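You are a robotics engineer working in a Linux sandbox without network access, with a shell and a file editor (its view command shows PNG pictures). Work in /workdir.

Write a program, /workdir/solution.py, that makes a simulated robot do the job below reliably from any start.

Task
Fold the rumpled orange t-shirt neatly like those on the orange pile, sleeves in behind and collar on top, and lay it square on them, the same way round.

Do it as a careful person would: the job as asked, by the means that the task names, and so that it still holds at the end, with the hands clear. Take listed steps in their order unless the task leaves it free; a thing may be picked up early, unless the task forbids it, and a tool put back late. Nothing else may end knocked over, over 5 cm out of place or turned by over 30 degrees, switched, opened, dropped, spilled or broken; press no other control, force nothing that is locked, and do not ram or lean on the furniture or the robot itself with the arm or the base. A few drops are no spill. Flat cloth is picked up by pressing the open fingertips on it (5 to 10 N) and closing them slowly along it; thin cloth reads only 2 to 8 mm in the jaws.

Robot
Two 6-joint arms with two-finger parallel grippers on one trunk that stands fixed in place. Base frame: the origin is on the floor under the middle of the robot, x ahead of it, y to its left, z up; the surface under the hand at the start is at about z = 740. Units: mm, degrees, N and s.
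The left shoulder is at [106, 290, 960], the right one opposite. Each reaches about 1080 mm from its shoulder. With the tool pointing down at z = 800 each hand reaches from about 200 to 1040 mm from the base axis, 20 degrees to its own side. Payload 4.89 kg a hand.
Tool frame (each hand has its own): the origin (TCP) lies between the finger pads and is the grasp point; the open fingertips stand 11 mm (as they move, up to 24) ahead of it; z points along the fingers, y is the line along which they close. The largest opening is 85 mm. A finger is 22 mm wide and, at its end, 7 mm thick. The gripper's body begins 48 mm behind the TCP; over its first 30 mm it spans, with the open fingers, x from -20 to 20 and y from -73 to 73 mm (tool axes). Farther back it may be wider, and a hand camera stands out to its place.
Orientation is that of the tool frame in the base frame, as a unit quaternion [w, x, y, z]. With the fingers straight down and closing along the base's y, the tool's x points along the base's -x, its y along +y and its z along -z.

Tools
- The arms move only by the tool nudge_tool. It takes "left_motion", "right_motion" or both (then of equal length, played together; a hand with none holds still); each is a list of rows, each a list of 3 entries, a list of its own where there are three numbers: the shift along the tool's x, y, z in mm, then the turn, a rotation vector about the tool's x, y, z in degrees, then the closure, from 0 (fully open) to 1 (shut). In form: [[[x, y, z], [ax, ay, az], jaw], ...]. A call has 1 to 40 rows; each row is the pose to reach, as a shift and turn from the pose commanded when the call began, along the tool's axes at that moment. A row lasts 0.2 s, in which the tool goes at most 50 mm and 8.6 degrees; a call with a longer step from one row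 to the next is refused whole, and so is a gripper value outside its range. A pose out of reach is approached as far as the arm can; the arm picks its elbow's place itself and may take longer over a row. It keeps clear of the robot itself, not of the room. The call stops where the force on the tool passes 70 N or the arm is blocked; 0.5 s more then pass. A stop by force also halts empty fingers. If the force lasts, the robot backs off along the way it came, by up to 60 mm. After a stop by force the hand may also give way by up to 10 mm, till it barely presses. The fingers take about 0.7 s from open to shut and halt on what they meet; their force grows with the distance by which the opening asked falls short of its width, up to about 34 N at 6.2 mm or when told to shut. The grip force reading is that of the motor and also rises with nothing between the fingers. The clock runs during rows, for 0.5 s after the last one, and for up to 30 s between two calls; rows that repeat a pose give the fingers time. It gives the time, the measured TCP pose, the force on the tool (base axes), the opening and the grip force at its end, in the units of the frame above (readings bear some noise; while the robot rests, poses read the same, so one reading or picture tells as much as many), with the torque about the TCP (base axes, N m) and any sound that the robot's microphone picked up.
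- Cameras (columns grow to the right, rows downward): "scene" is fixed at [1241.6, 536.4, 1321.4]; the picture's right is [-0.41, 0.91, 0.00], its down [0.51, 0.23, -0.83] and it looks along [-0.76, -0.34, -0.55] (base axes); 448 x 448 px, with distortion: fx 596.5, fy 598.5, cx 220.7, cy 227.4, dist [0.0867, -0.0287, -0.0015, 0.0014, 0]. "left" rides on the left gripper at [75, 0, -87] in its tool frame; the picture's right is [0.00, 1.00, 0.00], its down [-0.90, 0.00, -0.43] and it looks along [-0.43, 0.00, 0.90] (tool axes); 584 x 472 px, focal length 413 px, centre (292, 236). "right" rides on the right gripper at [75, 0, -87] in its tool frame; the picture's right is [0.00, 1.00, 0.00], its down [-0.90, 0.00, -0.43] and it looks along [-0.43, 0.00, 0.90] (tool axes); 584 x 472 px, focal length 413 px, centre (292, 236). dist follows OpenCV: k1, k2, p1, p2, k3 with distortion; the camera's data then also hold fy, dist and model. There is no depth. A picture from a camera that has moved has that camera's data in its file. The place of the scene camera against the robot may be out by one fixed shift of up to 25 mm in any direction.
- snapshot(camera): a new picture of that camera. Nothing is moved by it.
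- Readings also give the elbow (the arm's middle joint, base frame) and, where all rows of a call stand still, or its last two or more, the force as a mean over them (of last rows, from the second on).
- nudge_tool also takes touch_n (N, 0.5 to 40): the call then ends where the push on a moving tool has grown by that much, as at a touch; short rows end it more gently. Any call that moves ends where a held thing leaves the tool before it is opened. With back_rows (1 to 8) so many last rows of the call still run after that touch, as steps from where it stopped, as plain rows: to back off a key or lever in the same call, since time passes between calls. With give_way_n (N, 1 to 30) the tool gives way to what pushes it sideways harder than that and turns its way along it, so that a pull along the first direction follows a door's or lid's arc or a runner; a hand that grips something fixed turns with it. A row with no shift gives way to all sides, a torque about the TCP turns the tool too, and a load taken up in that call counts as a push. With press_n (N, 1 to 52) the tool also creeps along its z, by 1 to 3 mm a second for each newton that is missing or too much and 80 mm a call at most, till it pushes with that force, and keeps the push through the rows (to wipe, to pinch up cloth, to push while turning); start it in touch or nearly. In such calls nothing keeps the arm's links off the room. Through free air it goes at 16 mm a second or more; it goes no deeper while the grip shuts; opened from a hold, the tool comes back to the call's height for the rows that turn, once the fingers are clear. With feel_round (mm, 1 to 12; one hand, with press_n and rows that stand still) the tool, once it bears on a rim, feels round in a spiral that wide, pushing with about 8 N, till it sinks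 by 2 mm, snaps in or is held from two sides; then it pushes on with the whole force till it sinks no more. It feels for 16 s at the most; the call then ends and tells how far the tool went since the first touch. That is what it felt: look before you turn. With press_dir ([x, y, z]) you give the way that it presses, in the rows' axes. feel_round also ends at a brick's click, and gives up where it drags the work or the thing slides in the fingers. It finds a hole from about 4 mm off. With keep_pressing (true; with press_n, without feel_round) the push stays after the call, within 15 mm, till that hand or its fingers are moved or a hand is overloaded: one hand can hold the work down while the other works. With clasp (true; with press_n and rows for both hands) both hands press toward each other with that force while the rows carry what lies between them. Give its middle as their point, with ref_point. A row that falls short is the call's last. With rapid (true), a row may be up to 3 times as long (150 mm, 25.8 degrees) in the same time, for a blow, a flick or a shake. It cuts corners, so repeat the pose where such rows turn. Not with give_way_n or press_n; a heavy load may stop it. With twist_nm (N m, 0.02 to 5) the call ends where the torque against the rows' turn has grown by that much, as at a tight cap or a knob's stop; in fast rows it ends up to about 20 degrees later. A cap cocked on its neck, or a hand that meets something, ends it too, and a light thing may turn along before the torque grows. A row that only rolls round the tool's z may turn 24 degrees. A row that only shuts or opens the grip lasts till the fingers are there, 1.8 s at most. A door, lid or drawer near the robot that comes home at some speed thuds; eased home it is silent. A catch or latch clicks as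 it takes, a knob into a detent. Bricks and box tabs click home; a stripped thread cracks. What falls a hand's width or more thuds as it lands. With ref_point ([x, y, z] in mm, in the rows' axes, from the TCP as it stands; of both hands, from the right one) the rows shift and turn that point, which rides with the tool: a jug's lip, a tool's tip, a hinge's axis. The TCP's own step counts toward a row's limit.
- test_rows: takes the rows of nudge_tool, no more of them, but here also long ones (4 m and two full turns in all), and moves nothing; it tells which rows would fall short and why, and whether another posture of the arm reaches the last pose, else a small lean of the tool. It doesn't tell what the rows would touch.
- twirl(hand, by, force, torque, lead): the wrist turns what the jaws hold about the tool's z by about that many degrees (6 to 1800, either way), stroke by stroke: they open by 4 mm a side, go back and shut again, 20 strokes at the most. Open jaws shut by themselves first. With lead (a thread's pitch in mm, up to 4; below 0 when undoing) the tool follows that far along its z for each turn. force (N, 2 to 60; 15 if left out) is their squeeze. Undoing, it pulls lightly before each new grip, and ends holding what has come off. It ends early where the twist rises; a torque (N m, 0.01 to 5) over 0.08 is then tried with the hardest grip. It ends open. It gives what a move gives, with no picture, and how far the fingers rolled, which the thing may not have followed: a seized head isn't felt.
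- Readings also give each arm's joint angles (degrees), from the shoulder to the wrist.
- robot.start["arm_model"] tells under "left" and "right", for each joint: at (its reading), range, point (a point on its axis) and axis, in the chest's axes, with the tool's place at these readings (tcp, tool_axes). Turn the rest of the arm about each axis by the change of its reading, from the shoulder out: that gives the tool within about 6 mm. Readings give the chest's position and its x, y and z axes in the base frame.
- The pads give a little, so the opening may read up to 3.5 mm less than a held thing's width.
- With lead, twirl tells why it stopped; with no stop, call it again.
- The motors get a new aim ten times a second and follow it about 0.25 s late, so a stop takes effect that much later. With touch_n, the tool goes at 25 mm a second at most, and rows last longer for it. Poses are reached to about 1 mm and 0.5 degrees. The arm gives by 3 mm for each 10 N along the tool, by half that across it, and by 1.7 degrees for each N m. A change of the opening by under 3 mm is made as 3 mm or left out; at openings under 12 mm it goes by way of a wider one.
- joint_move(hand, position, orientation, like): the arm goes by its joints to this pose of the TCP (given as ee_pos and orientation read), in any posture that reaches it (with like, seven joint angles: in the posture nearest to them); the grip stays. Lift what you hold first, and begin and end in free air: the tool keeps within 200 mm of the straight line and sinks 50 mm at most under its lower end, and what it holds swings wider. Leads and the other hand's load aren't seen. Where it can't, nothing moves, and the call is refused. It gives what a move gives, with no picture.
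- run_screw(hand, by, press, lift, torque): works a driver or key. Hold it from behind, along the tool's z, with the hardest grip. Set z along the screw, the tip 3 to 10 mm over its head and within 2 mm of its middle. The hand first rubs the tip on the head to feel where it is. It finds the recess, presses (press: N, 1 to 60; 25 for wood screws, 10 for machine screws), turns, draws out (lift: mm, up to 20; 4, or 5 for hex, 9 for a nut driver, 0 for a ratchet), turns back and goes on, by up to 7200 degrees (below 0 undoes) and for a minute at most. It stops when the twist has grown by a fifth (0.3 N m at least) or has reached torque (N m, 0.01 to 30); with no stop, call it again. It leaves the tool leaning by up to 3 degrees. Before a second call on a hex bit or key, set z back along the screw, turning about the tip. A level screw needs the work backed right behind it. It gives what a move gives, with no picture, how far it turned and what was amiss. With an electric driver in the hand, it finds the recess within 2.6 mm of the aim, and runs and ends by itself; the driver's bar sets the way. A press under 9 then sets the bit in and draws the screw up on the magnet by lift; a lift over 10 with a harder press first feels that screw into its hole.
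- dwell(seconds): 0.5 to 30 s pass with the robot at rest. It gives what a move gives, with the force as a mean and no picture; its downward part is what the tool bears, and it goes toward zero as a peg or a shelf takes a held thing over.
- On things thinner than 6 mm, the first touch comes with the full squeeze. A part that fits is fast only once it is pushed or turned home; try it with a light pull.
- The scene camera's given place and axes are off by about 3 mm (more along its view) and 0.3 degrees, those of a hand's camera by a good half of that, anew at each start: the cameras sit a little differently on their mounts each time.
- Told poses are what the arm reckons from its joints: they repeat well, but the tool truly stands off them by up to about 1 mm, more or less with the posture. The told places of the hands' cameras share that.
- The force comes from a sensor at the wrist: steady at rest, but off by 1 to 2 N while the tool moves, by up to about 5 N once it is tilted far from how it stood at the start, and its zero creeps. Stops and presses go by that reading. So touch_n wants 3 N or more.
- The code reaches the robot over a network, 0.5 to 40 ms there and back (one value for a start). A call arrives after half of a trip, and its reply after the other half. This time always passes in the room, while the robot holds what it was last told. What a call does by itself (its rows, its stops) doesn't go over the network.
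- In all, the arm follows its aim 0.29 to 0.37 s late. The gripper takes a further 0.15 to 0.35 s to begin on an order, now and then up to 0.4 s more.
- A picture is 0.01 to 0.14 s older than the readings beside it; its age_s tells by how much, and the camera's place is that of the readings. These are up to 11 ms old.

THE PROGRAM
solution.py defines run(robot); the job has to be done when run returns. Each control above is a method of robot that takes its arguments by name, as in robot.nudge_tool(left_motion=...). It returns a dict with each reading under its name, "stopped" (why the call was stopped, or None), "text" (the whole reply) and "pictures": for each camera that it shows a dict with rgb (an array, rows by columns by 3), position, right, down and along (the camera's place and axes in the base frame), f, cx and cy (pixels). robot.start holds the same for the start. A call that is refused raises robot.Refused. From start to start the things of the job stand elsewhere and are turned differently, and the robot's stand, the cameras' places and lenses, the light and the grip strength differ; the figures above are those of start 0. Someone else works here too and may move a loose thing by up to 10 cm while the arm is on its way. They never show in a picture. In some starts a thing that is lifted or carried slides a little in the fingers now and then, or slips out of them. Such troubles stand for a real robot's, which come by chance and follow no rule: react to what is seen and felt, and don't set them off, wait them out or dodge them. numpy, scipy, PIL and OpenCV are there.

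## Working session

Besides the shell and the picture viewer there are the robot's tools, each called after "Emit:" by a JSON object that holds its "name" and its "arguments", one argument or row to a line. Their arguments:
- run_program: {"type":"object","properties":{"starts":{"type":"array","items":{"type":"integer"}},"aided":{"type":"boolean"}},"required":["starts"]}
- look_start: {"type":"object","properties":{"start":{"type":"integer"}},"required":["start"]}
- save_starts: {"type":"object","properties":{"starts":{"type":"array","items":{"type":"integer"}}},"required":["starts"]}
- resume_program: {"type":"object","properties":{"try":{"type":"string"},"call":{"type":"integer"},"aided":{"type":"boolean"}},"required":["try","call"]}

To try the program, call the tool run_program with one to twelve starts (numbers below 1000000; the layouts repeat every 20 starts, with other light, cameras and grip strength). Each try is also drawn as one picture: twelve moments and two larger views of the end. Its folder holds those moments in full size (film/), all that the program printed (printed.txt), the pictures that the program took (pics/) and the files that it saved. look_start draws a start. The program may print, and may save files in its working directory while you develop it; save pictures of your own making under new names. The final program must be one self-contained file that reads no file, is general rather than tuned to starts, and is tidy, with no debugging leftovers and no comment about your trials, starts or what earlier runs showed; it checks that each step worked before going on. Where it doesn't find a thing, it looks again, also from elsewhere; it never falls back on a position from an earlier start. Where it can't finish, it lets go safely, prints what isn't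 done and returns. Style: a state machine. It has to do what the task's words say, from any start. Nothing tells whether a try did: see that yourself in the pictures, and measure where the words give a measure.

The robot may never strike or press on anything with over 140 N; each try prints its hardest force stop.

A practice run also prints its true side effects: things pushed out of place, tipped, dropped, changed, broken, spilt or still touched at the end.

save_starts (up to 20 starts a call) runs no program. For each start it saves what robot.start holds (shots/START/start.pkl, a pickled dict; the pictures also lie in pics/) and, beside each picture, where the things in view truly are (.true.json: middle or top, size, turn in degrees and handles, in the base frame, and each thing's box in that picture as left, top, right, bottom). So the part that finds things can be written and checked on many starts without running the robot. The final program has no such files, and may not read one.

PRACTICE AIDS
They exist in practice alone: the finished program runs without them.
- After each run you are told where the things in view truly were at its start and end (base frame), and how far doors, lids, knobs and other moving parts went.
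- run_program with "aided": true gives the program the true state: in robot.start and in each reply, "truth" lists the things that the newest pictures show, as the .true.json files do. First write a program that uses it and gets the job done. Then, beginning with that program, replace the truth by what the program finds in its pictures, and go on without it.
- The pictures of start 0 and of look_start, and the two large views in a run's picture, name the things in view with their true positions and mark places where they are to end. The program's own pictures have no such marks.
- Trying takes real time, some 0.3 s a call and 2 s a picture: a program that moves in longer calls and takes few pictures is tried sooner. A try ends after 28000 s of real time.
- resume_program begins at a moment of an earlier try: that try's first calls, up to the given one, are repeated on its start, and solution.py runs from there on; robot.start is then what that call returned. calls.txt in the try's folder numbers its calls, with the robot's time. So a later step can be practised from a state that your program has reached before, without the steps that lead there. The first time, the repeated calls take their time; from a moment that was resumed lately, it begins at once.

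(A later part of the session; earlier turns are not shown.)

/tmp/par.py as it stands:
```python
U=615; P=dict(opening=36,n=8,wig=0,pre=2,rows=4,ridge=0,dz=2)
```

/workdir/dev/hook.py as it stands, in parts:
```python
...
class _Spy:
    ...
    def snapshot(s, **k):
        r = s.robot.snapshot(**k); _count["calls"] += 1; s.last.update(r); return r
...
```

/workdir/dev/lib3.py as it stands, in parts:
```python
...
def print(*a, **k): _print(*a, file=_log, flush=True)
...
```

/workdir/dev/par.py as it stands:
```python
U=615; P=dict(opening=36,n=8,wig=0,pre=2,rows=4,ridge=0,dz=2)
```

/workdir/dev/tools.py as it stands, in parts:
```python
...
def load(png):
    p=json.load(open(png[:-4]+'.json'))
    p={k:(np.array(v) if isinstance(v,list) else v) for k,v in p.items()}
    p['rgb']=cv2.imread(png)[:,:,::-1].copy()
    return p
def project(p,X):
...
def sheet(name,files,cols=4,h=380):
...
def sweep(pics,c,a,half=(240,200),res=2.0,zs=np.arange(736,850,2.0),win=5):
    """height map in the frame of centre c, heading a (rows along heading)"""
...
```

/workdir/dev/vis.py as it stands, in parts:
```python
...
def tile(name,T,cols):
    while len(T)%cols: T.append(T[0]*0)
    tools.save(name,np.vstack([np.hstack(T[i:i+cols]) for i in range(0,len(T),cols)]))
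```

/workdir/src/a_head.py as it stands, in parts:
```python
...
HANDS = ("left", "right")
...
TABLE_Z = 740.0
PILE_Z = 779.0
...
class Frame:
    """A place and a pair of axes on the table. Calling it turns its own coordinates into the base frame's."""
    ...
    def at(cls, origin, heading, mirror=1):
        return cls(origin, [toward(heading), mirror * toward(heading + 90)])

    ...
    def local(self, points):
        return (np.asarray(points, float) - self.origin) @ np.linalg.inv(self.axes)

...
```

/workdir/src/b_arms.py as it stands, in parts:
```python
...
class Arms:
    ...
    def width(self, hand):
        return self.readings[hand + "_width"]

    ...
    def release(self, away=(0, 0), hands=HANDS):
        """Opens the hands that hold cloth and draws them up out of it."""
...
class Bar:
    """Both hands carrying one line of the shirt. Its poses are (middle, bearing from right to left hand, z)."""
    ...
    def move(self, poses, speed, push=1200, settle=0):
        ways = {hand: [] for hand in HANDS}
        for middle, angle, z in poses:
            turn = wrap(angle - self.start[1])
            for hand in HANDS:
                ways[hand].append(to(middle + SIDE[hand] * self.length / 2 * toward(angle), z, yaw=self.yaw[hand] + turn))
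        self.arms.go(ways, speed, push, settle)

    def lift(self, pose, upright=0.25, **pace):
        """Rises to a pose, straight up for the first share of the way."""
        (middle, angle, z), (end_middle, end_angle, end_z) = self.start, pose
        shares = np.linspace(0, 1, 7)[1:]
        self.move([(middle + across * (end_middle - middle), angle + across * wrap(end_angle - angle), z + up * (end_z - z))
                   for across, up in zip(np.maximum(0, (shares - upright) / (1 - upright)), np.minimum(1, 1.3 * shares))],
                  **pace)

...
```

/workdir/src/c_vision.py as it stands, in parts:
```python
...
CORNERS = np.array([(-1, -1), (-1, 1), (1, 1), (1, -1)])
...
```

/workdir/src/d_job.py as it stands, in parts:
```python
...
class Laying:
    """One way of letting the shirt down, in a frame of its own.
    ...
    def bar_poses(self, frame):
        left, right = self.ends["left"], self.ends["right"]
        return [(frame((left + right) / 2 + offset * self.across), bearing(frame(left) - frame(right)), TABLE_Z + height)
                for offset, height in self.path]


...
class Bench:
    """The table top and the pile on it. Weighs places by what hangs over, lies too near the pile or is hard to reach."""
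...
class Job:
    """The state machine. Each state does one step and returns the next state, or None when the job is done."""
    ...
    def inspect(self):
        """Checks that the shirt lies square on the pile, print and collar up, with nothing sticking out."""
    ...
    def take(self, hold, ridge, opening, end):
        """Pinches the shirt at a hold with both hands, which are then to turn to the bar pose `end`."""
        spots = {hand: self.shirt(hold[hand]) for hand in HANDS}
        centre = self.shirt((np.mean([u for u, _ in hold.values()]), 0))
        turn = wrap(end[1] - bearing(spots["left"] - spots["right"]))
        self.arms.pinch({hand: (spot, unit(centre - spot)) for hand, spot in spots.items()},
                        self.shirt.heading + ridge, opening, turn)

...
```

```bash
cd /workdir/dev; cat build.sh x.sh x1.py hook.py looks.py; ls ../runs | tail -20; ls ../runs/023*; ls ../runs/023*/film
```

```text
cd /workdir/src; cat a_head.py b_arms.py c_vision.py d_job.py > ../solution.py
for f in "$@"; do cat /workdir/dev/$f >> ../solution.py; done
python3 -m py_compile ../solution.py
cd /workdir/dev; echo "$2" > /tmp/par.py; cp /tmp/par.py par.py; bash build.sh $1 par.py

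def trial(robot, F, spots, opening, n, wig, pre, rows, ridge, dz=3):
    arms = Arms(robot)
    def tr(tag):
        t = [t for t in arms.readings["truth"] if "neck" in t][0]
        print(tag, round(arms.readings["clock"], 1), [(round(arms.state[h][2], 1), arms.width(h), round(arms.force(h)[2], 1)) for h in HANDS], "corner z", [int(c[2] - 740) for c in t["own_corners"]], "mean z", t["centre"][2] - 740)
    arms.travel({h: to(F(s), TABLE_Z + 60, yaw=arms.pinch_yaw(h, F(s), F.heading + ridge, 0, opening), opening=opening) for h, s in spots.items()})
    arms.go({h: [to(z=TABLE_Z + dz - fingers_short(opening))] for h in spots}, speed=200, push=1200); tr("down")
    gaps = opening * np.r_[np.ones(pre), np.linspace(1, 0, rows + 1), 0, 0, 0]
    R = {h: np.tile(arms.state[h], (len(gaps), 1)) for h in spots}
    for S in R.values():
        S[:, 6] = gaps; S[1::2, :2] += wig * toward(S[0, 3])
    arms.play(R, press_n=n); tr("pinch")
    try: arms.go({h: [to(z=TABLE_Z + 170)] for h in spots}, speed=250, settle=2)
    except Trouble as e: print(e)
    tr("lifted")
def run(robot):
    F = Frame((484, 588), Frame.at((0, 0), -69).axes * [[.97], [1]])
    trial(robot, F, {"left": (U, 146), "right": (U, -146)}, **P)


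# ---- development hook
import time as _time, pickle as _pickle
_log = open("log.txt", "w"); _t0 = _time.time(); _count = dict(calls=0, holds=0, saved=0)
def _say(*a): print(*a, file=_log, flush=True)
def _truth(arms):
    return [t for t in arms.readings.get("truth", []) if "neck" in t]
class _Spy:
    def __init__(s, robot): s.robot = robot; s.start = robot.start; s.Refused = robot.Refused; s.last = dict(robot.start)
    def nudge_tool(s, **k):
        r = s.robot.nudge_tool(**k); _count["calls"] += 1; s.last.update(r)
        for key in r:
            if "out of reach" in key or "short" in key: _say("   !", key, r[key])
        if r["stopped"]: _say("   stopped", r["stopped"])
        return r
    def snapshot(s, **k):
        r = s.robot.snapshot(**k); _count["calls"] += 1; s.last.update(r); return r
def _line(arms, tag):
    r = arms.readings
    _say(f"#{_count['calls']} [{r['clock']:.0f}s {_time.time() - _t0:.0f}r] {tag}", *[f"{h[0]}:{arms.state[h][:6].round().astype(int).tolist()} w{r[h + '_width']}" for h in HANDS])
def _wrap_state(name):
    f = getattr(Job, name)
    def g(self):
        if name in ("unfold", "flatten", "halve", "stack", "fetch"):
            _count["holds"] += 1
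            if _count["holds"] > MOST_HOLDS or name in STOP_AT: _say("dev stop at", name); raise SystemExit
        try: nxt = f(self)
        except Trouble as e: _line(self.arms, f"{name} TROUBLE {e}"); raise
        _line(self.arms, f"{name} -> {nxt and nxt.__name__}")
        if name in ("judge", "inspect"):
            truth = self.arms.robot.last.get("truth", []); _count["saved"] += 1
            _pickle.dump((self.pictures, truth, (self.bench.pile.origin, self.bench.pile.axes)), open(f"look{_count['saved']}_{name}.pkl", "wb"))
            _say("   pile", self.bench.pile.origin.round(), round(self.bench.pile.heading, 1), [(t["centre"][:2], t["yaw"] + 90) for t in truth if "yaw" in t])
            if name == "judge" and nxt.__name__ != "unfold": _say("   frame", self.shirt.origin.round(), round(self.shirt.heading), np.linalg.norm(self.shirt.axes, axis=1).round(2), self.side)
            for t in truth:
                if "neck" in t:
                    F = self.bench.pile if name == "inspect" else self.shirt
                    _say("   truth", *[F.local(np.array(t[k])[..., :2]).round().astype(int).tolist() for k in ("centre", "own_corners", "neck", "corners")], t["lies_open"], t["top_z"])
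        return nxt
    g.__name__ = name; setattr(Job, name, g)
for _n in ("survey", "look", "judge", "inspect", "unfold", "flatten", "halve", "stack", "make_room", "put_pile_back", "fetch", "recover"): _wrap_state(_n)
def _wrap_arm(cls, name):
    f = getattr(cls, name)
    def g(self, *a, **k):
        r = f(self, *a, **k); _line(getattr(self, "arms", self), f"  {name} {round(self.length) if cls is Bar else ''}"); return r
    setattr(cls, name, g)
for _c, _n in ((Arms, "pinch"), (Arms, "release"), (Bar, "lift"), (Bar, "pull_taut"), (Job, "drag_pile"), (Job, "push_pile")): _wrap_arm(_c, _n)
_refine, _fit, _lettering = Chart.refine, Chart.fit, Chart.lettering
def _fit_(self, shape, *a):
    f, q = _fit(self, shape, *a); _say("     fit", {id(PILE): "pile", id(FLAT): "flat", id(HALVED): "halved", id(SPREAD): "spread"}[id(shape)], round(q, 2)); return f, q
def _lettering_(self, *a):
    r = _lettering(self, *a); _say("     print", None if r is None else r.round()); return r
Chart.fit, Chart.lettering = _fit_, _lettering_
_find = Job.find_pile
def _find_(self, *a):
    r = _find(self, *a); _say("     find_pile", r, self.bench.pile.origin.round(), round(self.bench.pile.heading, 1)); return r
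Job.find_pile = _find_
MOST_HOLDS, STOP_AT = 6, ("fetch",)
def run(robot):
    job = Job(_Spy(robot))
    try: job.run()
    except SystemExit: job.put_pile_back() if not job.arms.holding else None
    print("sim", job.arms.readings["clock"], "real", round(_time.time() - _t0))
exec(open('/workdir/dev/vis.py').read())
def looks(name,runs,pick=None,cols=4,scale=.42,half=(400,450)):
    T=[]
    for r in runs:
        fs=sorted(glob.glob(f'/workdir/runs/{r}/look*_*.pkl'),key=lambda f:int(f.split('look')[-1].split('_')[0]))
        for f in (pick(fs) if pick else fs):
            pics,tr,pile=pickle.load(open(f,'rb')); sh=[t for t in tr if 'neck' in t]
            c=np.array(sh[0]['centre'][:2]) if sh else pile[0]
            ins='inspect' in f
            im,px=crop(None,pile[0] if ins else c,(half[0]*.7,half[1]*.7) if ins else half,scale/.7 if ins else scale,None,pics,z=795 if ins else 746)
            if ins: cv2.polylines(im,[np.int32([px(p) for p in Frame(*pile)(CORNERS*PILE_HALF)])],True,(255,255,255),1)
            for t in sh:
                for i,q in enumerate(t['own_corners']+[t['neck']]): cv2.putText(im,str(i),tuple(np.add(px(q),(-4,4)).tolist()),0,.45,(0,255,255),1)
            cv2.putText(im,r[4:]+' '+os.path.basename(f)[:-4],(3,14),0,.45,(255,255,0)); T.append(cv2.resize(im,(int(2*half[1]*scale),int(2*half[0]*scale))))
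    tile(name,T,cols)
if __name__=='__main__': looks(sys.argv[1],sys.argv[2:],lambda fs:fs[1:])
018_start34
018_start35
018_start36
018_start37
018_start38
018_start39
018_start40
018_start42
018_start46
018_start58
019_start60
019_start61
019_start62
019_start66
019_start69
019_start77
020_start77
021_start77
022_start77
023_start77
calls.txt
film
film.png
pics
printed.txt
solution.py
00_131s.png
01_131s.png
02_131s.png
03_143s.png
04_143s.png
05_143s.png
06_143s.png
07_143s.png
08_143s.png
09_145s.png
10_145s.png
11_145s.png
```

View /workdir/pics/l19b.png

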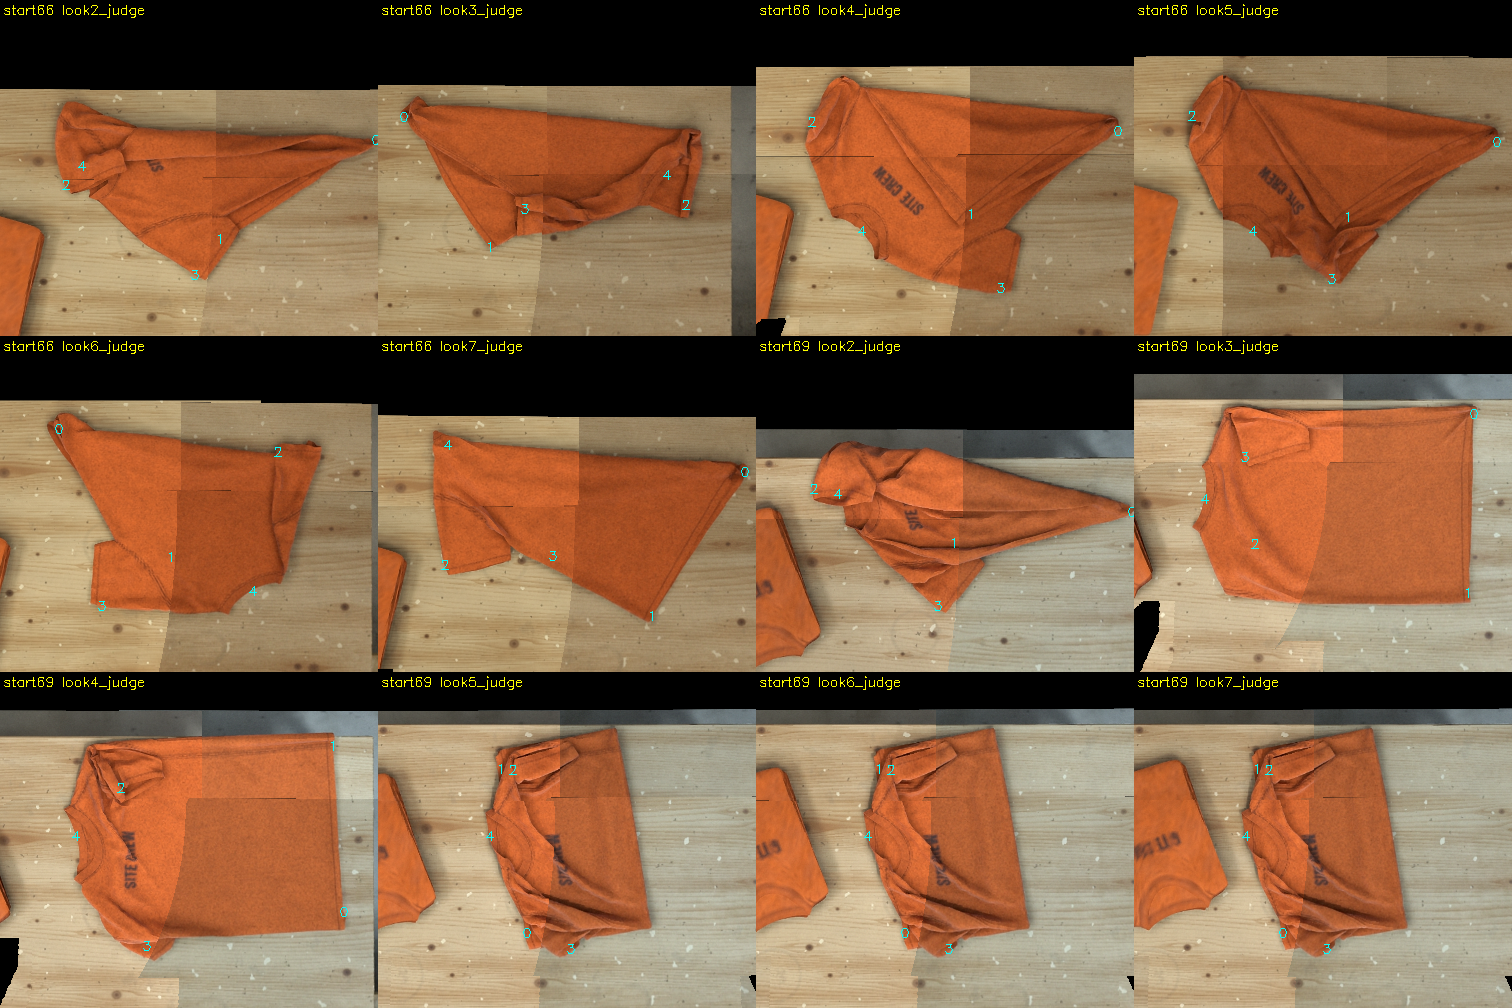

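```bash
cd /workdir/dev; ls -t ../pics | head; cat ../runs/019_start77/log.txt; cat vis.py | head -60
```

```text
necks.png
l19b.png
l19.png
tails.png
fits.png
tips.png
piles.png
all2.png
all1.png
s16.png
     fit pile 0.94
#12 [7s 23r] survey -> make_room l:[400, 542, 1260, 0, 0, 0] w85.3 r:[400, -618, 1260, 0, 0, 0] w85.3
#12 [7s 29r] make_room -> judge l:[400, 542, 1260, 0, 0, 0] w85.3 r:[400, -618, 1260, 0, 0, 0] w85.3
     fit halved 0.2
     fit flat 0.1
     fit spread 0.33
#12 [7s 34r] judge -> unfold l:[400, 542, 1260, 0, 0, 0] w85.3 r:[400, -618, 1260, 0, 0, 0] w85.3
   pile [ 547. -391.] -3.6 []
   truth [494, 207] [[570, 326], [482, 220], [609, 200], [497, 312]] [392, 113] [[413, 296], [574, 327], [577, 127], [386, 117]] 0.13 881.0
#15 [22s 93r]   pinch  l:[528, 15, 744, -31, 0, 0] w3.1 r:[420, -450, 1100, 0, 0, 0] w85.3
#23 [40s 313r]   pinch  l:[502, 603, 876, -31, 0, 0] w3.1 r:[470, -25, 760, 0, 0, 0] w6.1
#24 [44s 358r]   lift 629 l:[856, 473, 1246, -34, 0, 0] w3.1 r:[801, -154, 1246, -2, 0, 0] w6.1
#28 [48s 405r]   pull_taut 715 l:[860, 521, 1246, -34, 0, 0] w3.1 r:[797, -201, 1246, -2, 0, 0] w6.1
#30 [54s 474r]   release  l:[401, 556, 822, -34, 0, 0] w40.1 r:[339, -156, 822, -2, 0, 0] w40.1
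#30 [54s 474r] unfold -> look l:[401, 556, 822, -34, 0, 0] w40.1 r:[339, -156, 822, -2, 0, 0] w40.1
     find_pile True [ 544. -388.] -3.2
#38 [60s 487r] look -> judge l:[420, 450, 1100, 0, 0, 0] w85.3 r:[407, -383, 1260, 0, 0, 0] w85.3
     fit halved 0.54
     fit flat 0.49
     fit spread 0.95
     print [506.  -7.]
#38 [60s 489r] judge -> flatten l:[420, 450, 1100, 0, 0, 0] w85.3 r:[407, -383, 1260, 0, 0, 0] w85.3
   pile [ 544. -388.] -3.2 []
   frame [220. 431.] -51 [1.   1.01] 1
   truth [406, 40] [[2, 232], [452, 197], [512, -269], [528, 334]] [673, -4] [[0, 221], [524, -295], [690, 70], [508, 353]] 0.64 784.0
#41 [70s 536r]   pinch  l:[405, 560, 740, 129, 0, 0] w4.1 r:[761, 131, 742, 129, 0, 0] w3.7
#42 [74s 579r]   lift 565 l:[357, 551, 1380, 89, 0, 0] w4.1 r:[357, -14, 1380, 89, 0, 0] w3.1
#44 [80s 638r]   release  l:[837, 551, 822, 89, 0, 0] w40.1 r:[837, -14, 822, 89, 0, 0] w40.5
#44 [80s 638r] flatten -> look l:[837, 551, 822, 89, 0, 0] w40.1 r:[837, -14, 822, 89, 0, 0] w40.5
     find_pile True [ 543. -388.] -3.2
#52 [86s 650r] look -> judge l:[420, 450, 1100, 0, 0, 0] w85.3 r:[404, -381, 1260, 0, 0, 0] w85.3
     fit halved 0.5
     fit flat 0.93
     print [500.   1.]
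#52 [86s 653r] judge -> halve l:[420, 450, 1100, 0, 0, 0] w85.3 r:[404, -381, 1260, 0, 0, 0] w85.3
   pile [ 543. -388.] -3.2 []
   frame [631. 549.] -94 [0.98 0.98] 1
   truth [355, 1] [[-20, 216], [-3, -230], [501, -191], [549, 160]] [663, 9] [[-20, 216], [-3, -230], [610, -213], [594, 255]] 0.85 771.0
#58 [103s 781r]   pinch  l:[799, 220, 743, -4, 0, 0] w4.8 r:[398, 232, 742, -4, 0, 0] w3.7
#59 [106s 815r]   lift 406 l:[911, -23, 1170, 18, 0, 0] w3.1 r:[530, -162, 1170, 18, 0, 10] w3.1
#61 [112s 867r]   release  l:[768, 372, 822, 18, 0, 0] w40.5 r:[386, 233, 822, 18, 0, 0] w40.5
#61 [112s 867r] halve -> look l:[768, 372, 822, 18, 0, 0] w40.5 r:[386, 233, 822, 18, 0, 0] w40.5
     find_pile True [ 543. -388.] -3.2
#69 [118s 881r] look -> judge l:[420, 450, 1100, 0, 0, 0] w84.7 r:[404, -380, 1260, 0, 0, 0] w84.7
     fit halved 0.88
     print [495.   5.]
#69 [118s 882r] judge -> stack l:[420, 450, 1100, 0, 0, 0] w84.7 r:[404, -380, 1260, 0, 0, 0] w84.7
   pile [ 543. -388.] -3.2 []
   frame [485. 589.] -69 [0.97 1.  ] 1
   truth [479, -2] [[633, 230], [626, -215], [489, -255], [493, 235]] [665, 1] [[322, 235], [321, -235], [633, -224], [633, 230]] 0.49 777.0
#72 [125s 896r]   drag_pile  l:[420, 450, 1100, 0, 0, 0] w84.7 r:[547, -330, 762, -12, 0, 0] w86.4
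#72 [125s 896r] stack -> look l:[420, 450, 1100, 0, 0, 0] w84.7 r:[547, -330, 762, -12, 0, 0] w86.4
     find_pile True [ 544. -370.] -3.5
#80 [131s 912r] look -> judge l:[420, 450, 1100, 0, 0, 0] w84.7 r:[407, -321, 1260, 0, 0, 0] w84.7
     fit halved 0.88
     print [495.   6.]
#80 [131s 913r] judge -> stack l:[420, 450, 1100, 0, 0, 0] w84.7 r:[407, -321, 1260, 0, 0, 0] w84.7
   pile [ 544. -370.] -3.5 []
   frame [484. 588.] -69 [0.97 1.  ] 1
   truth [479, -2] [[633, 230], [625, -215], [489, -255], [493, 235]] [665, 1] [[322, 235], [320, -234], [633, -224], [633, 230]] 0.49 777.0
#83 [141s 979r]   pinch  l:[737, 335, 744, -69, 0, 0] w2.7 r:[835, 78, 744, -69, 0, 0] w2.7
#84 [146s 1043r]   lift 280 l:[385, -290, 1319, -4, 0, -30] w2.4 r:[665, -307, 1319, -4, 0, 20] w2.7
#87 [156s 1131r]   release  l:[390, -213, 863, -4, 0, 0] w39.4 r:[670, -229, 863, -4, 0, 0] w39.4
#87 [156s 1131r] stack -> inspect l:[390, -213, 863, -4, 0, 0] w39.4 r:[670, -229, 863, -4, 0, 0] w39.4
     print [-14.  -8.]
#95 [164s 1144r] inspect -> fetch l:[420, 450, 1100, 0, 0, 0] w83.6 r:[611, -254, 1260, 0, 0, 0] w83.3
   pile [ 544. -370.] -3.5 []
   truth [-60, 7] [[-189, -125], [-150, 147], [29, 59], [9, -31]] [157, -5] [[-207, 163], [-260, -113], [156, -114], [129, 131]] 0.32 840.0
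dev stop at fetch
#95 [164s 1144r] put_pile_back -> None l:[420, 450, 1100, 0, 0, 0] w83.6 r:[611, -254, 1260, 0, 0, 0] w83.3
import sys,time,pickle,glob,os
exec(open('/workdir/src/a_head.py').read()+open('/workdir/src/c_vision.py').read())
import tools
def crop(ch,c,half=(200,200),scale=1.0,layer=None,pics=None,z=746):
    x0,y0=c[0]-half[0],c[1]-half[1]
    im=tools.mosaic(pics,z=z,x0=x0,x1=x0+2*half[0]-.01,y0=y0,y1=y0+2*half[1]-.01,res=1/scale)
    px=lambda p:(int(round((p[1]-y0)*scale)),int(round((p[0]-x0)*scale)))
    if layer is not None:
        for k in cv2.findContours(np.uint8(layer),cv2.RETR_LIST,cv2.CHAIN_APPROX_NONE)[0]:
            cv2.polylines(im,[np.int32([px(ch.GRID[r,c_]) for c_,r in k[:,0]])],True,(0,255,255),1)
    return im,px
def tile(name,T,cols):
    while len(T)%cols: T.append(T[0]*0)
    tools.save(name,np.vstack([np.hstack(T[i:i+cols]) for i in range(0,len(T),cols)]))
```

View /workdir/runs/023_start77/film.png

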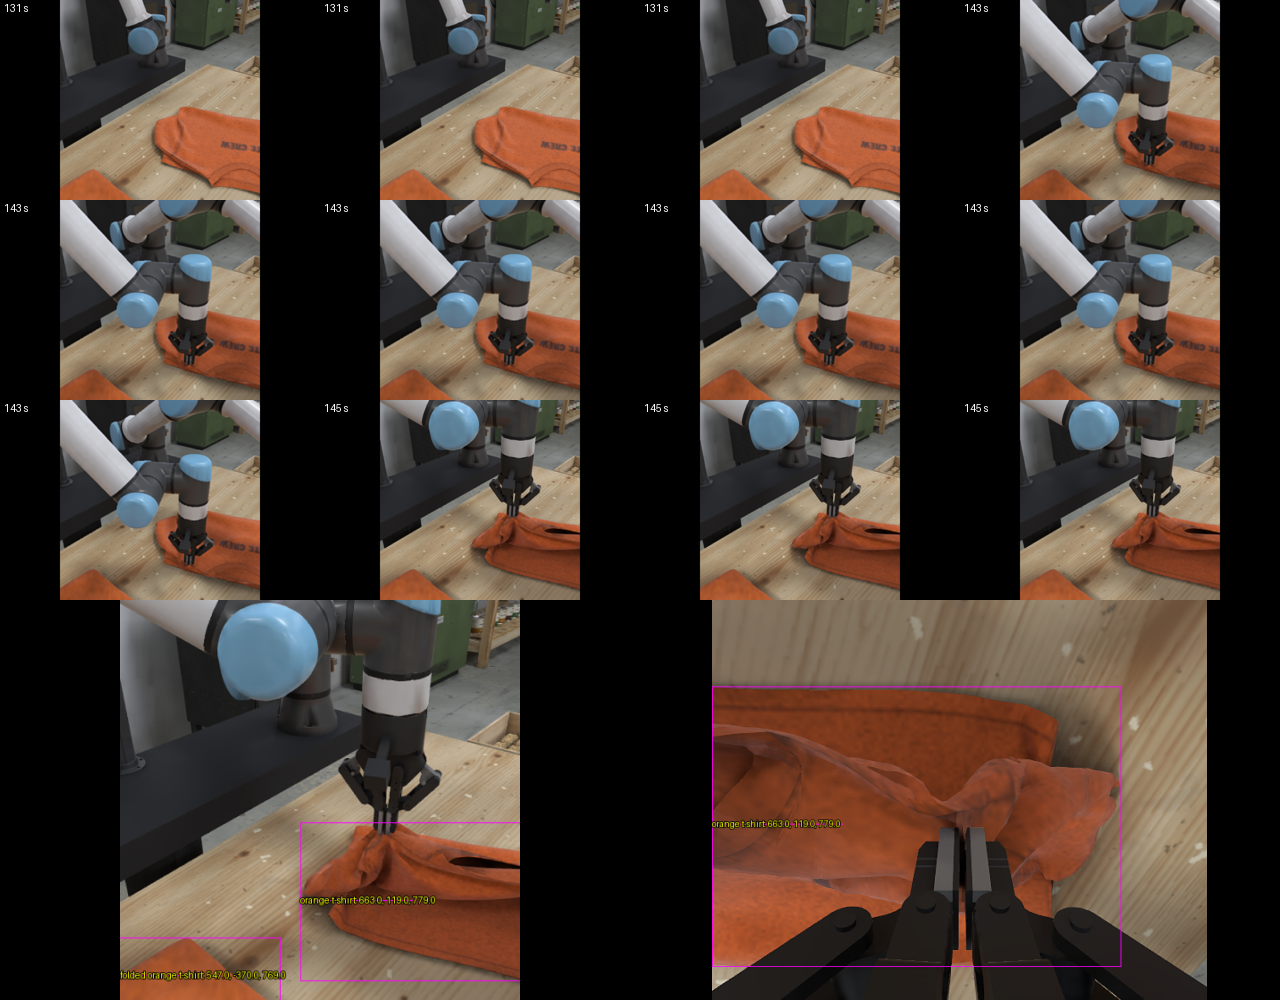

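```bash
cd /workdir/dev; nproc; cat tools.py | head -80; cat ../runs/023_start77/printed.txt; cat ../runs/021_start77/printed.txt;  cat ../runs/022_start77/printed.txt; cat ../runs/020_start77/printed.txt; tail -5 ../runs/021_start77/solution.py; python3 - <<'E'
import pickle
p,tr,pile=pickle.load(open('/workdir/runs/019_start77/look6_inspect.pkl','rb'))
print(tr)
E
```

```text
2
import numpy as np, cv2, pickle, glob, json, os
def load(png):
    p=json.load(open(png[:-4]+'.json'))
    p={k:(np.array(v) if isinstance(v,list) else v) for k,v in p.items()}
    p['rgb']=cv2.imread(png)[:,:,::-1].copy()
    return p
def project(p,X):
    d=np.asarray(X,float)-p['position']
    z=d@p['along']; x=d@p['right']/z; y=d@p['down']/z
    if 'dist' in p:
        k1,k2,p1,p2,k3=p['dist']; r2=x*x+y*y; g=1+k1*r2+k2*r2*r2+k3*r2**3
        x,y=x*g+2*p1*x*y+p2*(r2+2*x*x), y*g+p1*(r2+2*y*y)+2*p2*x*y
        z=np.where(r2>1.0,-1,z)
    u=p['cx']+p['f']*x; v=p['cy']+p.get('fy',p['f'])*y
    return np.where(z>0,u,-1e4),np.where(z>0,v,-1e4)
def ortho(p,z=740,x0=100,x1=1300,y0=-900,y1=1300,res=2.0):
    xs=np.arange(x0,x1,res); ys=np.arange(y0,y1,res)
    X,Y=np.meshgrid(xs,ys,indexing='ij')
    u,v=project(p,np.stack([X,Y,np.full_like(X,z)],-1))
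    im=cv2.remap(p['rgb'],u.astype('f4'),v.astype('f4'),cv2.INTER_LINEAR)
    return im
def grid(im,x0=100,y0=-900,res=2.0,step=100):
    im=im.copy()
    for x in range(int(np.ceil(x0/step)*step),int(x0+im.shape[0]*res),step):
        r=int((x-x0)/res); im[r,::4]=(0,255,255); cv2.putText(im,str(x),(0,r),0,0.35,(0,255,0))
    for y in range(int(np.ceil(y0/step)*step),int(y0+im.shape[1]*res),step):
        c=int((y-y0)/res); im[::4,c]=(0,255,255); cv2.putText(im,str(y),(c,10),0,0.35,(0,255,0))
    return im
def save(name,im): cv2.imwrite('/workdir/pics/'+name+'.png',np.ascontiguousarray(im[:,:,::-1]))
def sheet(name,files,cols=4,h=380):
    ims=[]
    for f in files:
        im=cv2.imread(f); w=int(h*584/472)
        im=cv2.resize(im,(int(im.shape[1]*h/im.shape[0]),h),interpolation=cv2.INTER_AREA)
        c=np.zeros((h,max(w,im.shape[1]),3),'u1'); c[:,:im.shape[1]]=im; c=c[:,:w].copy()
        cv2.putText(c,os.path.basename(f)[:-4],(3,14),0,0.5,(0,255,0),1); ims.append(c)
    while len(ims)%cols: ims.append(np.zeros_like(ims[0]))
    cv2.imwrite('/workdir/pics/'+name+'.png',np.vstack([np.hstack(ims[i:i+cols]) for i in range(0,len(ims),cols)]))
FING=np.zeros((472,584),'u1')
for P in ([(0,380),(100,280),(155,280),(165,360),(120,472),(0,472)],):
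    P=np.array(P); cv2.fillPoly(FING,[P],1); cv2.fillPoly(FING,[np.c_[584-P[:,0],P[:,1]]],1)
def mosaic(pics,z=745,x0=150,x1=1150,y0=-400,y1=700,res=2.0):
    xs=np.arange(x0,x1,res); ys=np.arange(y0,y1,res)
    X,Y=np.meshgrid(xs,ys,indexing='ij'); G=np.stack([X,Y,np.full_like(X,z)],-1)
    best=np.full(X.shape,1e9); im=np.zeros(X.shape+(3,),'u1')
    for p in pics:
        u,v=project(p,G); u=u.astype('f4'); v=v.astype('f4')
        ok=cv2.remap(1-FING,u,v,cv2.INTER_NEAREST)>0
        d=np.hypot(X-p['position'][0],Y-p['position'][1])/(p['position'][2]-z)
        m=ok&(d<best); best[m]=d[m]; im[m]=cv2.remap(p['rgb'],u,v,cv2.INTER_LINEAR)[m]
    return im
def surveys(name,runs,tags,cols=3,marks=True,**kw):
    T=[]; k=dict(x0=150,x1=1150,y0=-400,y1=700,res=2.0); k.update(kw)
    for tag in tags:
        for r in runs:
            f=f'/workdir/runs/{r}/survey_{tag}.pkl'
            if os.path.exists(f):
                pics,t=pickle.load(open(f,'rb')); im=mosaic(pics,**k)
                if t and marks:
                    for i,q in enumerate(t['own_corners']+[t['neck']]):
                        cv2.putText(im,str(i),(int((q[1]-k['y0'])/k['res'])-4,int((q[0]-k['x0'])/k['res'])+4),0,0.45,(0,255,255),1)
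            else: im=mosaic([],**k)
            cv2.putText(im,r+' '+tag,(30,25),0,0.5,(255,255,0),1); T.append(grid(im,k['x0'],k['y0'],k['res'],200))
    while len(T)%cols: T.append(T[0]*0)
    save(name,np.vstack([np.hstack(T[i:i+cols]) for i in range(0,len(T),cols)]))
def sweep(pics,c,a,half=(240,200),res=2.0,zs=np.arange(736,850,2.0),win=5):
    """height map in the frame of centre c, heading a (rows along heading)"""
    A=np.array([np.cos(np.radians(a)),np.sin(np.radians(a))]); B=np.array([-A[1],A[0]])
    S,T=np.meshgrid(np.arange(-half[0],half[0],res),np.arange(-half[1],half[1],res),indexing='ij')
    XY=np.array(c)+S[...,None]*A+T[...,None]*B
    G=[np.log(cv2.GaussianBlur(p['rgb'].astype('f4').mean(2),(0,0),0.8)+5) for p in pics]
    best=np.full(S.shape,-9.);H=np.zeros(S.shape); col=np.zeros(S.shape+(3,),'u1')
    bl=lambda x,s=win:cv2.GaussianBlur(x,(0,0),s)
    for z in zs:
        I=[];ok=[]
        for p,g in zip(pics,G):
            u,v=project(p,np.dstack([XY,np.full(S.shape,z)])); u=u.astype('f4');v=v.astype('f4')
            i=cv2.remap(g,u,v,cv2.INTER_LINEAR,borderMode=cv2.BORDER_REPLICATE); i=i-bl(i,3); I.append(i/np.sqrt(bl(i*i,2)+1e-5)); ok.append(cv2.remap(1-FING,u,v,cv2.INTER_NEAREST)>0)
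            if p is pics[0]: c0=cv2.remap(p['rgb'],u,v,cv2.INTER_LINEAR)
        num=0;den=1e-6
down 134.7 [(np.float64(740.7), 36.4, np.float64(6.5)), (np.float64(740.7), 36.0, np.float64(7.0))] corner z [2, 2, 1, 1] mean z 8.0
pinch 143.0 [(np.float64(744.3), 2.4, np.float64(8.3)), (np.float64(743.6), 2.0, np.float64(7.7))] corner z [2, 2, 1, 1] mean z 8.0
lifted 145.1 [(np.float64(910.0), 2.4, np.float64(-0.1)), (np.float64(910.0), 2.0, np.float64(0.1))] corner z [2, 13, 7, 2] mean z 39.0
down 134.4 [(np.float64(741.7), 36.4, np.float64(6.3)), (np.float64(741.7), 36.0, np.float64(7.1))] corner z [2, 2, 1, 1] mean z 8.0
pinch 138.1 [(np.float64(744.2), 4.4, np.float64(13.7)), (np.float64(743.3), 4.4, np.float64(14.2))] corner z [2, 2, 1, 1] mean z 8.0
lifted 140.2 [(np.float64(910.0), 3.7, np.float64(-0.1)), (np.float64(910.0), 4.1, np.float64(0.2))] corner z [2, 3, 10, 1] mean z 42.0
down 136.4 [(np.float64(737.7), 60.5, np.float64(4.5)), (np.float64(737.7), 59.5, np.float64(6.6))] corner z [2, 2, 1, 1] mean z 8.0
pinch 140.5 [(np.float64(744.5), 6.8, np.float64(8.4)), (np.float64(744.8), 8.2, np.float64(8.2))] corner z [11, 2, 1, 1] mean z 9.0
lifted 142.6 [(np.float64(910.0), 6.8, np.float64(-0.8)), (np.float64(910.0), 7.1, np.float64(0.2))] corner z [94, 100, 2, 8] mean z 74.0
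down 134.5 [(np.float64(741.7), 36.4, np.float64(5.6)), (np.float64(741.7), 36.0, np.float64(6.2))] corner z [2, 2, 1, 1] mean z 8.0
pinch 137.8 [(np.float64(744.4), 3.1, np.float64(6.0)), (np.float64(743.9), 4.4, np.float64(7.2))] corner z [2, 2, 1, 1] mean z 8.0
lifted 140.0 [(np.float64(910.0), 2.7, np.float64(-0.7)), (np.float64(910.0), 4.1, np.float64(0.2))] corner z [2, 12, 9, 1] mean z 43.0
    tr("lifted")
def run(robot):
    F = Frame((484, 588), Frame.at((0, 0), -69).axes * [[.97], [1]])
    trial(robot, F, {"left": (U, 146), "right": (U, -146)}, **P)
U=615; P=dict(opening=36,n=14,wig=1.5,pre=3,rows=8,ridge=0)
[{'name': 'orange t-shirt', 'centre': [485.0, -360.0, 791.0], 'corners': [[347.0, -195.0, 742.0], [278.0, -467.0, 758.0], [693.0, -493.0, 791.0], [681.0, -247.0, 796.0]], 'top_z': 840.0, 'own_corners': [[348.0, -484.0, 761.0], [403.0, -214.0, 782.0], [577.0, -313.0, 780.0], [551.0, -402.0, 798.0]], 'lies_open': 0.32, 'neck': [701.0, -385.0, 788.0]}]
```

```bash
cd /workdir/dev; cat > r1.py <<'E'

def _tr(arms, F, tag):
    for t in arms.robot.last.get("truth", []):
        if "neck" in t:
            f = lambda P: np.column_stack([F.local(np.array(P, float).reshape(-1, 3)[:, :2]), np.array(P, float).reshape(-1, 3)[:, 2] - 779]).round().astype(int).tolist()
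            print(tag, [arms.width(h) for h in HANDS], "own", f(t["own_corners"]), "neck", f(t["neck"]), "cor", f(t["corners"]), "top", t["top_z"] - 779)
def run(robot):
    job = Job(_Spy(robot)); arms = job.arms
    job.bench = Bench((310, 800, -1000), Frame.at((544, -370), -3.5))
    job.shirt = Frame((484, 588), Frame.at((0, 0), -69).axes * [[.97], [1]])
    goal = job.bench.pile
    L = Laying([0], ENDS, (0, 1), [(o, PILE_Z - TABLE_Z + h) for o, h in PATH], CORNERS, CORNERS * 100, {}, away=20)
    hang, *down = L.bar_poses(goal)
    job.take(HOLD, 0, OPEN, hang); print("pinched", [arms.width(h) for h in HANDS])
    bar = Bar(arms, stretch=STRETCH)
    bar.lift(hang, upright=0.4, speed=350, push=700, settle=3); _tr(arms, goal, "hang")
    robot.snapshot(camera="scene")
    bar.move(down[:2], speed=220); _tr(arms, goal, "d1")
    bar.move(down[2:], speed=220); _tr(arms, goal, "d2")
    arms.release(away=L.away * goal.axes[1])
    job.inspect(); _tr(arms, goal, "end")
HOLD = {"left": (335, 146), "right": (612, 146)}; OPEN = 60; STRETCH = 5
ENDS = {"left": (-168, 0), "right": (114, 0)}
PATH = [(70, 540), (65, 490), (-143, 294), (-85, 262), (58, 122), (128, 14)]
E
cat > r.sh <<'E'
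cd /workdir/dev; echo "$2" > par.py; bash build.sh hook.py $1 par.py
E
bash r.sh r1.py ''
```

```text
(no output)
```

Emit:
{"name": "resume_program", "arguments": {
  "try": "019_start77",
  "call": 80,
  "aided": true
}}

```text
start 77: the program ran to its end; ended at 162 s after 17 calls; force stops 0; side effects: none; picture: runs/024_start77/film.png
truly, at the start (base frame, mm): orange t-shirt middle [628.0, -61.0, 781.0], its own corners (two of the hem, then the upper outer ends) [[521.0, 33.0, 742.0], [636.0, -45.0, 741.0], [519.0, -98.0, 743.0], [596.0, 39.0, 741.0]], the middle of its top edge [753.0, -125.0, 749.0], 13% lying open; folded orange t-shirt middle [545.0, -388.0, 769.0], turned -93.0 degrees
truly, at the end (base frame, mm): orange t-shirt middle [533.0, -351.0, 791.0], its own corners (two of the hem, then the upper outer ends) [[664.0, -277.0, 781.0], [652.0, -396.0, 781.0], [588.0, -342.0, 782.0], [568.0, -343.0, 795.0]], the middle of its top edge [716.0, -368.0, 781.0], 30% lying open
pinched [6.5, 6.1]
hang [6.1, 4.8] own [[112, 104, 471], [113, 87, 162], [39, 43, 69], [27, 116, 388]] neck [[156, 31, 424]] cor [[-173, 97, 474], [-155, 13, 180], [173, 10, 349], [120, 106, 495]] top 568.0
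d1 [6.1, 4.8] own [[112, -121, 219], [109, -19, 4], [43, 31, 2], [25, -104, 135]] neck [[155, -183, 183]] cor [[-151, -39, 13], [-173, -158, 266], [178, -191, 107], [110, 4, 9]] top 323.0
d2 [4.8, 4.8] own [[113, 100, 1], [109, -19, 2], [42, 31, 4], [22, 29, 16]] neck [[171, 13, 2]] cor [[-176, 147, 3], [-181, -99, 29], [152, -137, 4], [146, 134, 11]] top 44.0
end [83.6, 83.3] own [[114, 100, 2], [109, -19, 2], [42, 31, 3], [22, 28, 16]] neck [[172, 12, 2]] cor [[-175, 147, 3], [-181, -100, 27], [156, -133, 13], [144, 135, 3]] top 42.0
```

View /workdir/runs/024_start77/film.png

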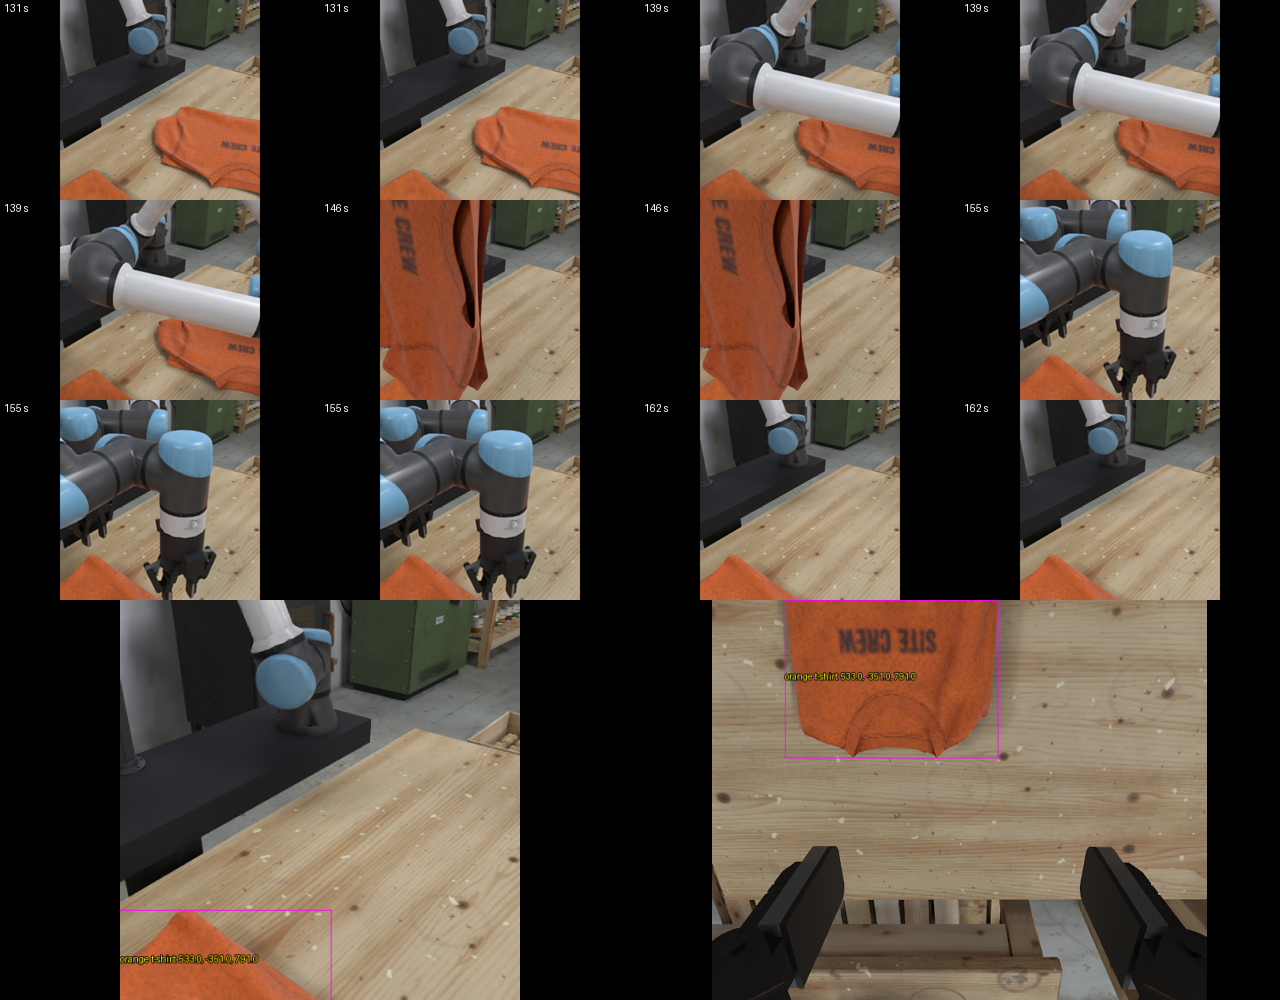

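```bash
cd /workdir/dev; cat ../runs/024_start77/log.txt; ls ../runs/024_start77/pics; sed -n 80,120p tools.py
```

```text
#4 [140s 67r]   pinch  l:[737, 336, 760, -69, 0, 0] w6.5 r:[829, 86, 760, -96, 0, 0] w6.1
#5 [146s 116r]   lift 271 l:[386, -290, 1319, -3, 0, -30] w6.1 r:[657, -307, 1319, -30, 0, 20] w4.8
#8 [155s 213r]   release  l:[391, -212, 863, -3, 0, 0] w39.4 r:[661, -229, 863, -30, 0, 0] w40.1
     print [-0. 11.]
#16 [162s 231r] inspect -> put_pile_back l:[420, 450, 1100, 0, 0, 0] w83.6 r:[611, -254, 1260, 0, 0, 0] w83.3
   pile [ 544. -370.] -3.5 []
   truth [-12, 18] [[114, 100], [109, -19], [42, 31], [22, 28]] [172, 12] [[-175, 147], [-181, -100], [156, -133], [144, 135]] 0.3 821.0
100_right.json
100_right.png
107_scene.json
107_scene.png
113_right.json
113_right.png
115_right.json
115_right.png
117_right.json
117_right.png
119_right.json
119_right.png
        num=0;den=1e-6
        for i in range(len(I)):
            for j in range(i):
                w=(ok[i]&ok[j]).astype('f4'); num=num+bl(I[i]*I[j]*w); den=den+bl(w)
        s=num/np.maximum(den,.5); m=s>best; best[m]=s[m];H[m]=z;col[m]=c0[m]
    return H,best,col
def heights(name,items,z0=740,z1=840):
    T=[]
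    for pics,c,a,label in items:
        H,b,col=sweep(pics,c,a)
        im=cv2.applyColorMap(np.clip((H-z0)/(z1-z0)*255,0,255).astype('u1'),cv2.COLORMAP_TURBO)[:,:,::-1].copy(); im[b<.15]=0
        out=[]
        for i in (col,im):
            i=cv2.resize(i,None,fx=1.5,fy=1.5); f=lambda s,t:(int((t+200)*.75),int((s+240)*.75))
            cv2.rectangle(i,f(-186,-143),f(186,143),(255,255,255),1); out.append(i)
        for s in range(-160,170,64):
            for t in range(-120,130,60): cv2.putText(out[1],str(int(H[(s+240)//2,(t+200)//2]-779)),(f(s,t)[0]-8,f(s,t)[1]+4),0,0.4,(0,0,0),1)
        cv2.putText(out[0],label,(3,14),0,0.45,(0,255,0),1); T.append(np.vstack(out))
    save(name,np.hstack(T))
```

```bash
cd /workdir/dev; cat > fin.py <<'E'
exec(open('/workdir/dev/vis.py').read())
def final(name,runs,cols=3):
    T=[]
    for r in runs:
        fs=sorted(glob.glob(f'/workdir/runs/{r}/look*_inspect.pkl'),key=lambda f:int(f.split('look')[-1].split('_')[0]))
        if not fs: continue
        pics,tr,pile=pickle.load(open(fs[-1],'rb')); F=Frame(*pile)
        H,b,col=tools.sweep(pics,F.origin,F.heading,half=(230,190))
        im=cv2.applyColorMap(np.clip((H+8-740)/(840-740)*255,0,255).astype('u1'),cv2.COLORMAP_TURBO)[:,:,::-1].copy(); im[b<.15]=0
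        S,Tt=np.meshgrid(np.arange(-230,230,1.),np.arange(-190,190,1.),indexing='ij'); G=F(np.dstack([S,Tt])); best=np.full(S.shape,1e9); top=np.zeros(S.shape+(3,),'u1')
        for p in pics:
            u,v=tools.project(p,np.dstack([G,np.full(S.shape,795.)])); u=u.astype('f4');v=v.astype('f4'); ok=cv2.remap(1-tools.FING,u,v,cv2.INTER_NEAREST)>0
            d=np.linalg.norm(G-p['position'][:2],axis=-1); m=ok&(d<best); best[m]=d[m]; top[m]=cv2.remap(p['rgb'],u,v,cv2.INTER_LINEAR)[m]
        im=cv2.resize(im,(380,460)); f=lambda s,t:(int(t+190),int(s+230))
        for i in (top,im): cv2.rectangle(i,f(-186,-143),f(186,143),(255,255,255),1)
        for s in range(-160,170,64):
            for t in range(-120,130,60): cv2.putText(im,str(int(H[(s+230)//2,(t+190)//2]+8-779)),(f(s,t)[0]-8,f(s,t)[1]+4),0,0.4,(0,0,0),1)
        for t in tr:
            if 'neck' in t:
                for i,q in enumerate(t['own_corners']+[t['neck']]): cv2.putText(top,str(i),tuple(np.add(f(*F.local(q[:2])),(-4,4)).tolist()),0,.45,(0,255,255),1)
                cv2.putText(top,f"top {t['top_z']-779:.0f}",(300,14),0,.45,(255,255,0))
        cv2.putText(top,r,(3,14),0,.45,(255,255,0)); T.append(np.hstack([top,im]) if len(runs)<=4 else np.vstack([top,im[::2,::2].repeat(2,1)]))
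    tile(name,T,min(len(T),2 if len(runs)<=4 else cols))
if __name__=='__main__': final(sys.argv[1],sys.argv[2:],6 if len(sys.argv)>8 else 3)
E
python3 fin.py f 024_start77; python3 -c "
import tools,glob
tools.sheet('s',sorted(glob.glob('/workdir/runs/024_start77/pics/1[01][3-9]_*.png')),3,472)"
```

```text
(no output)
```

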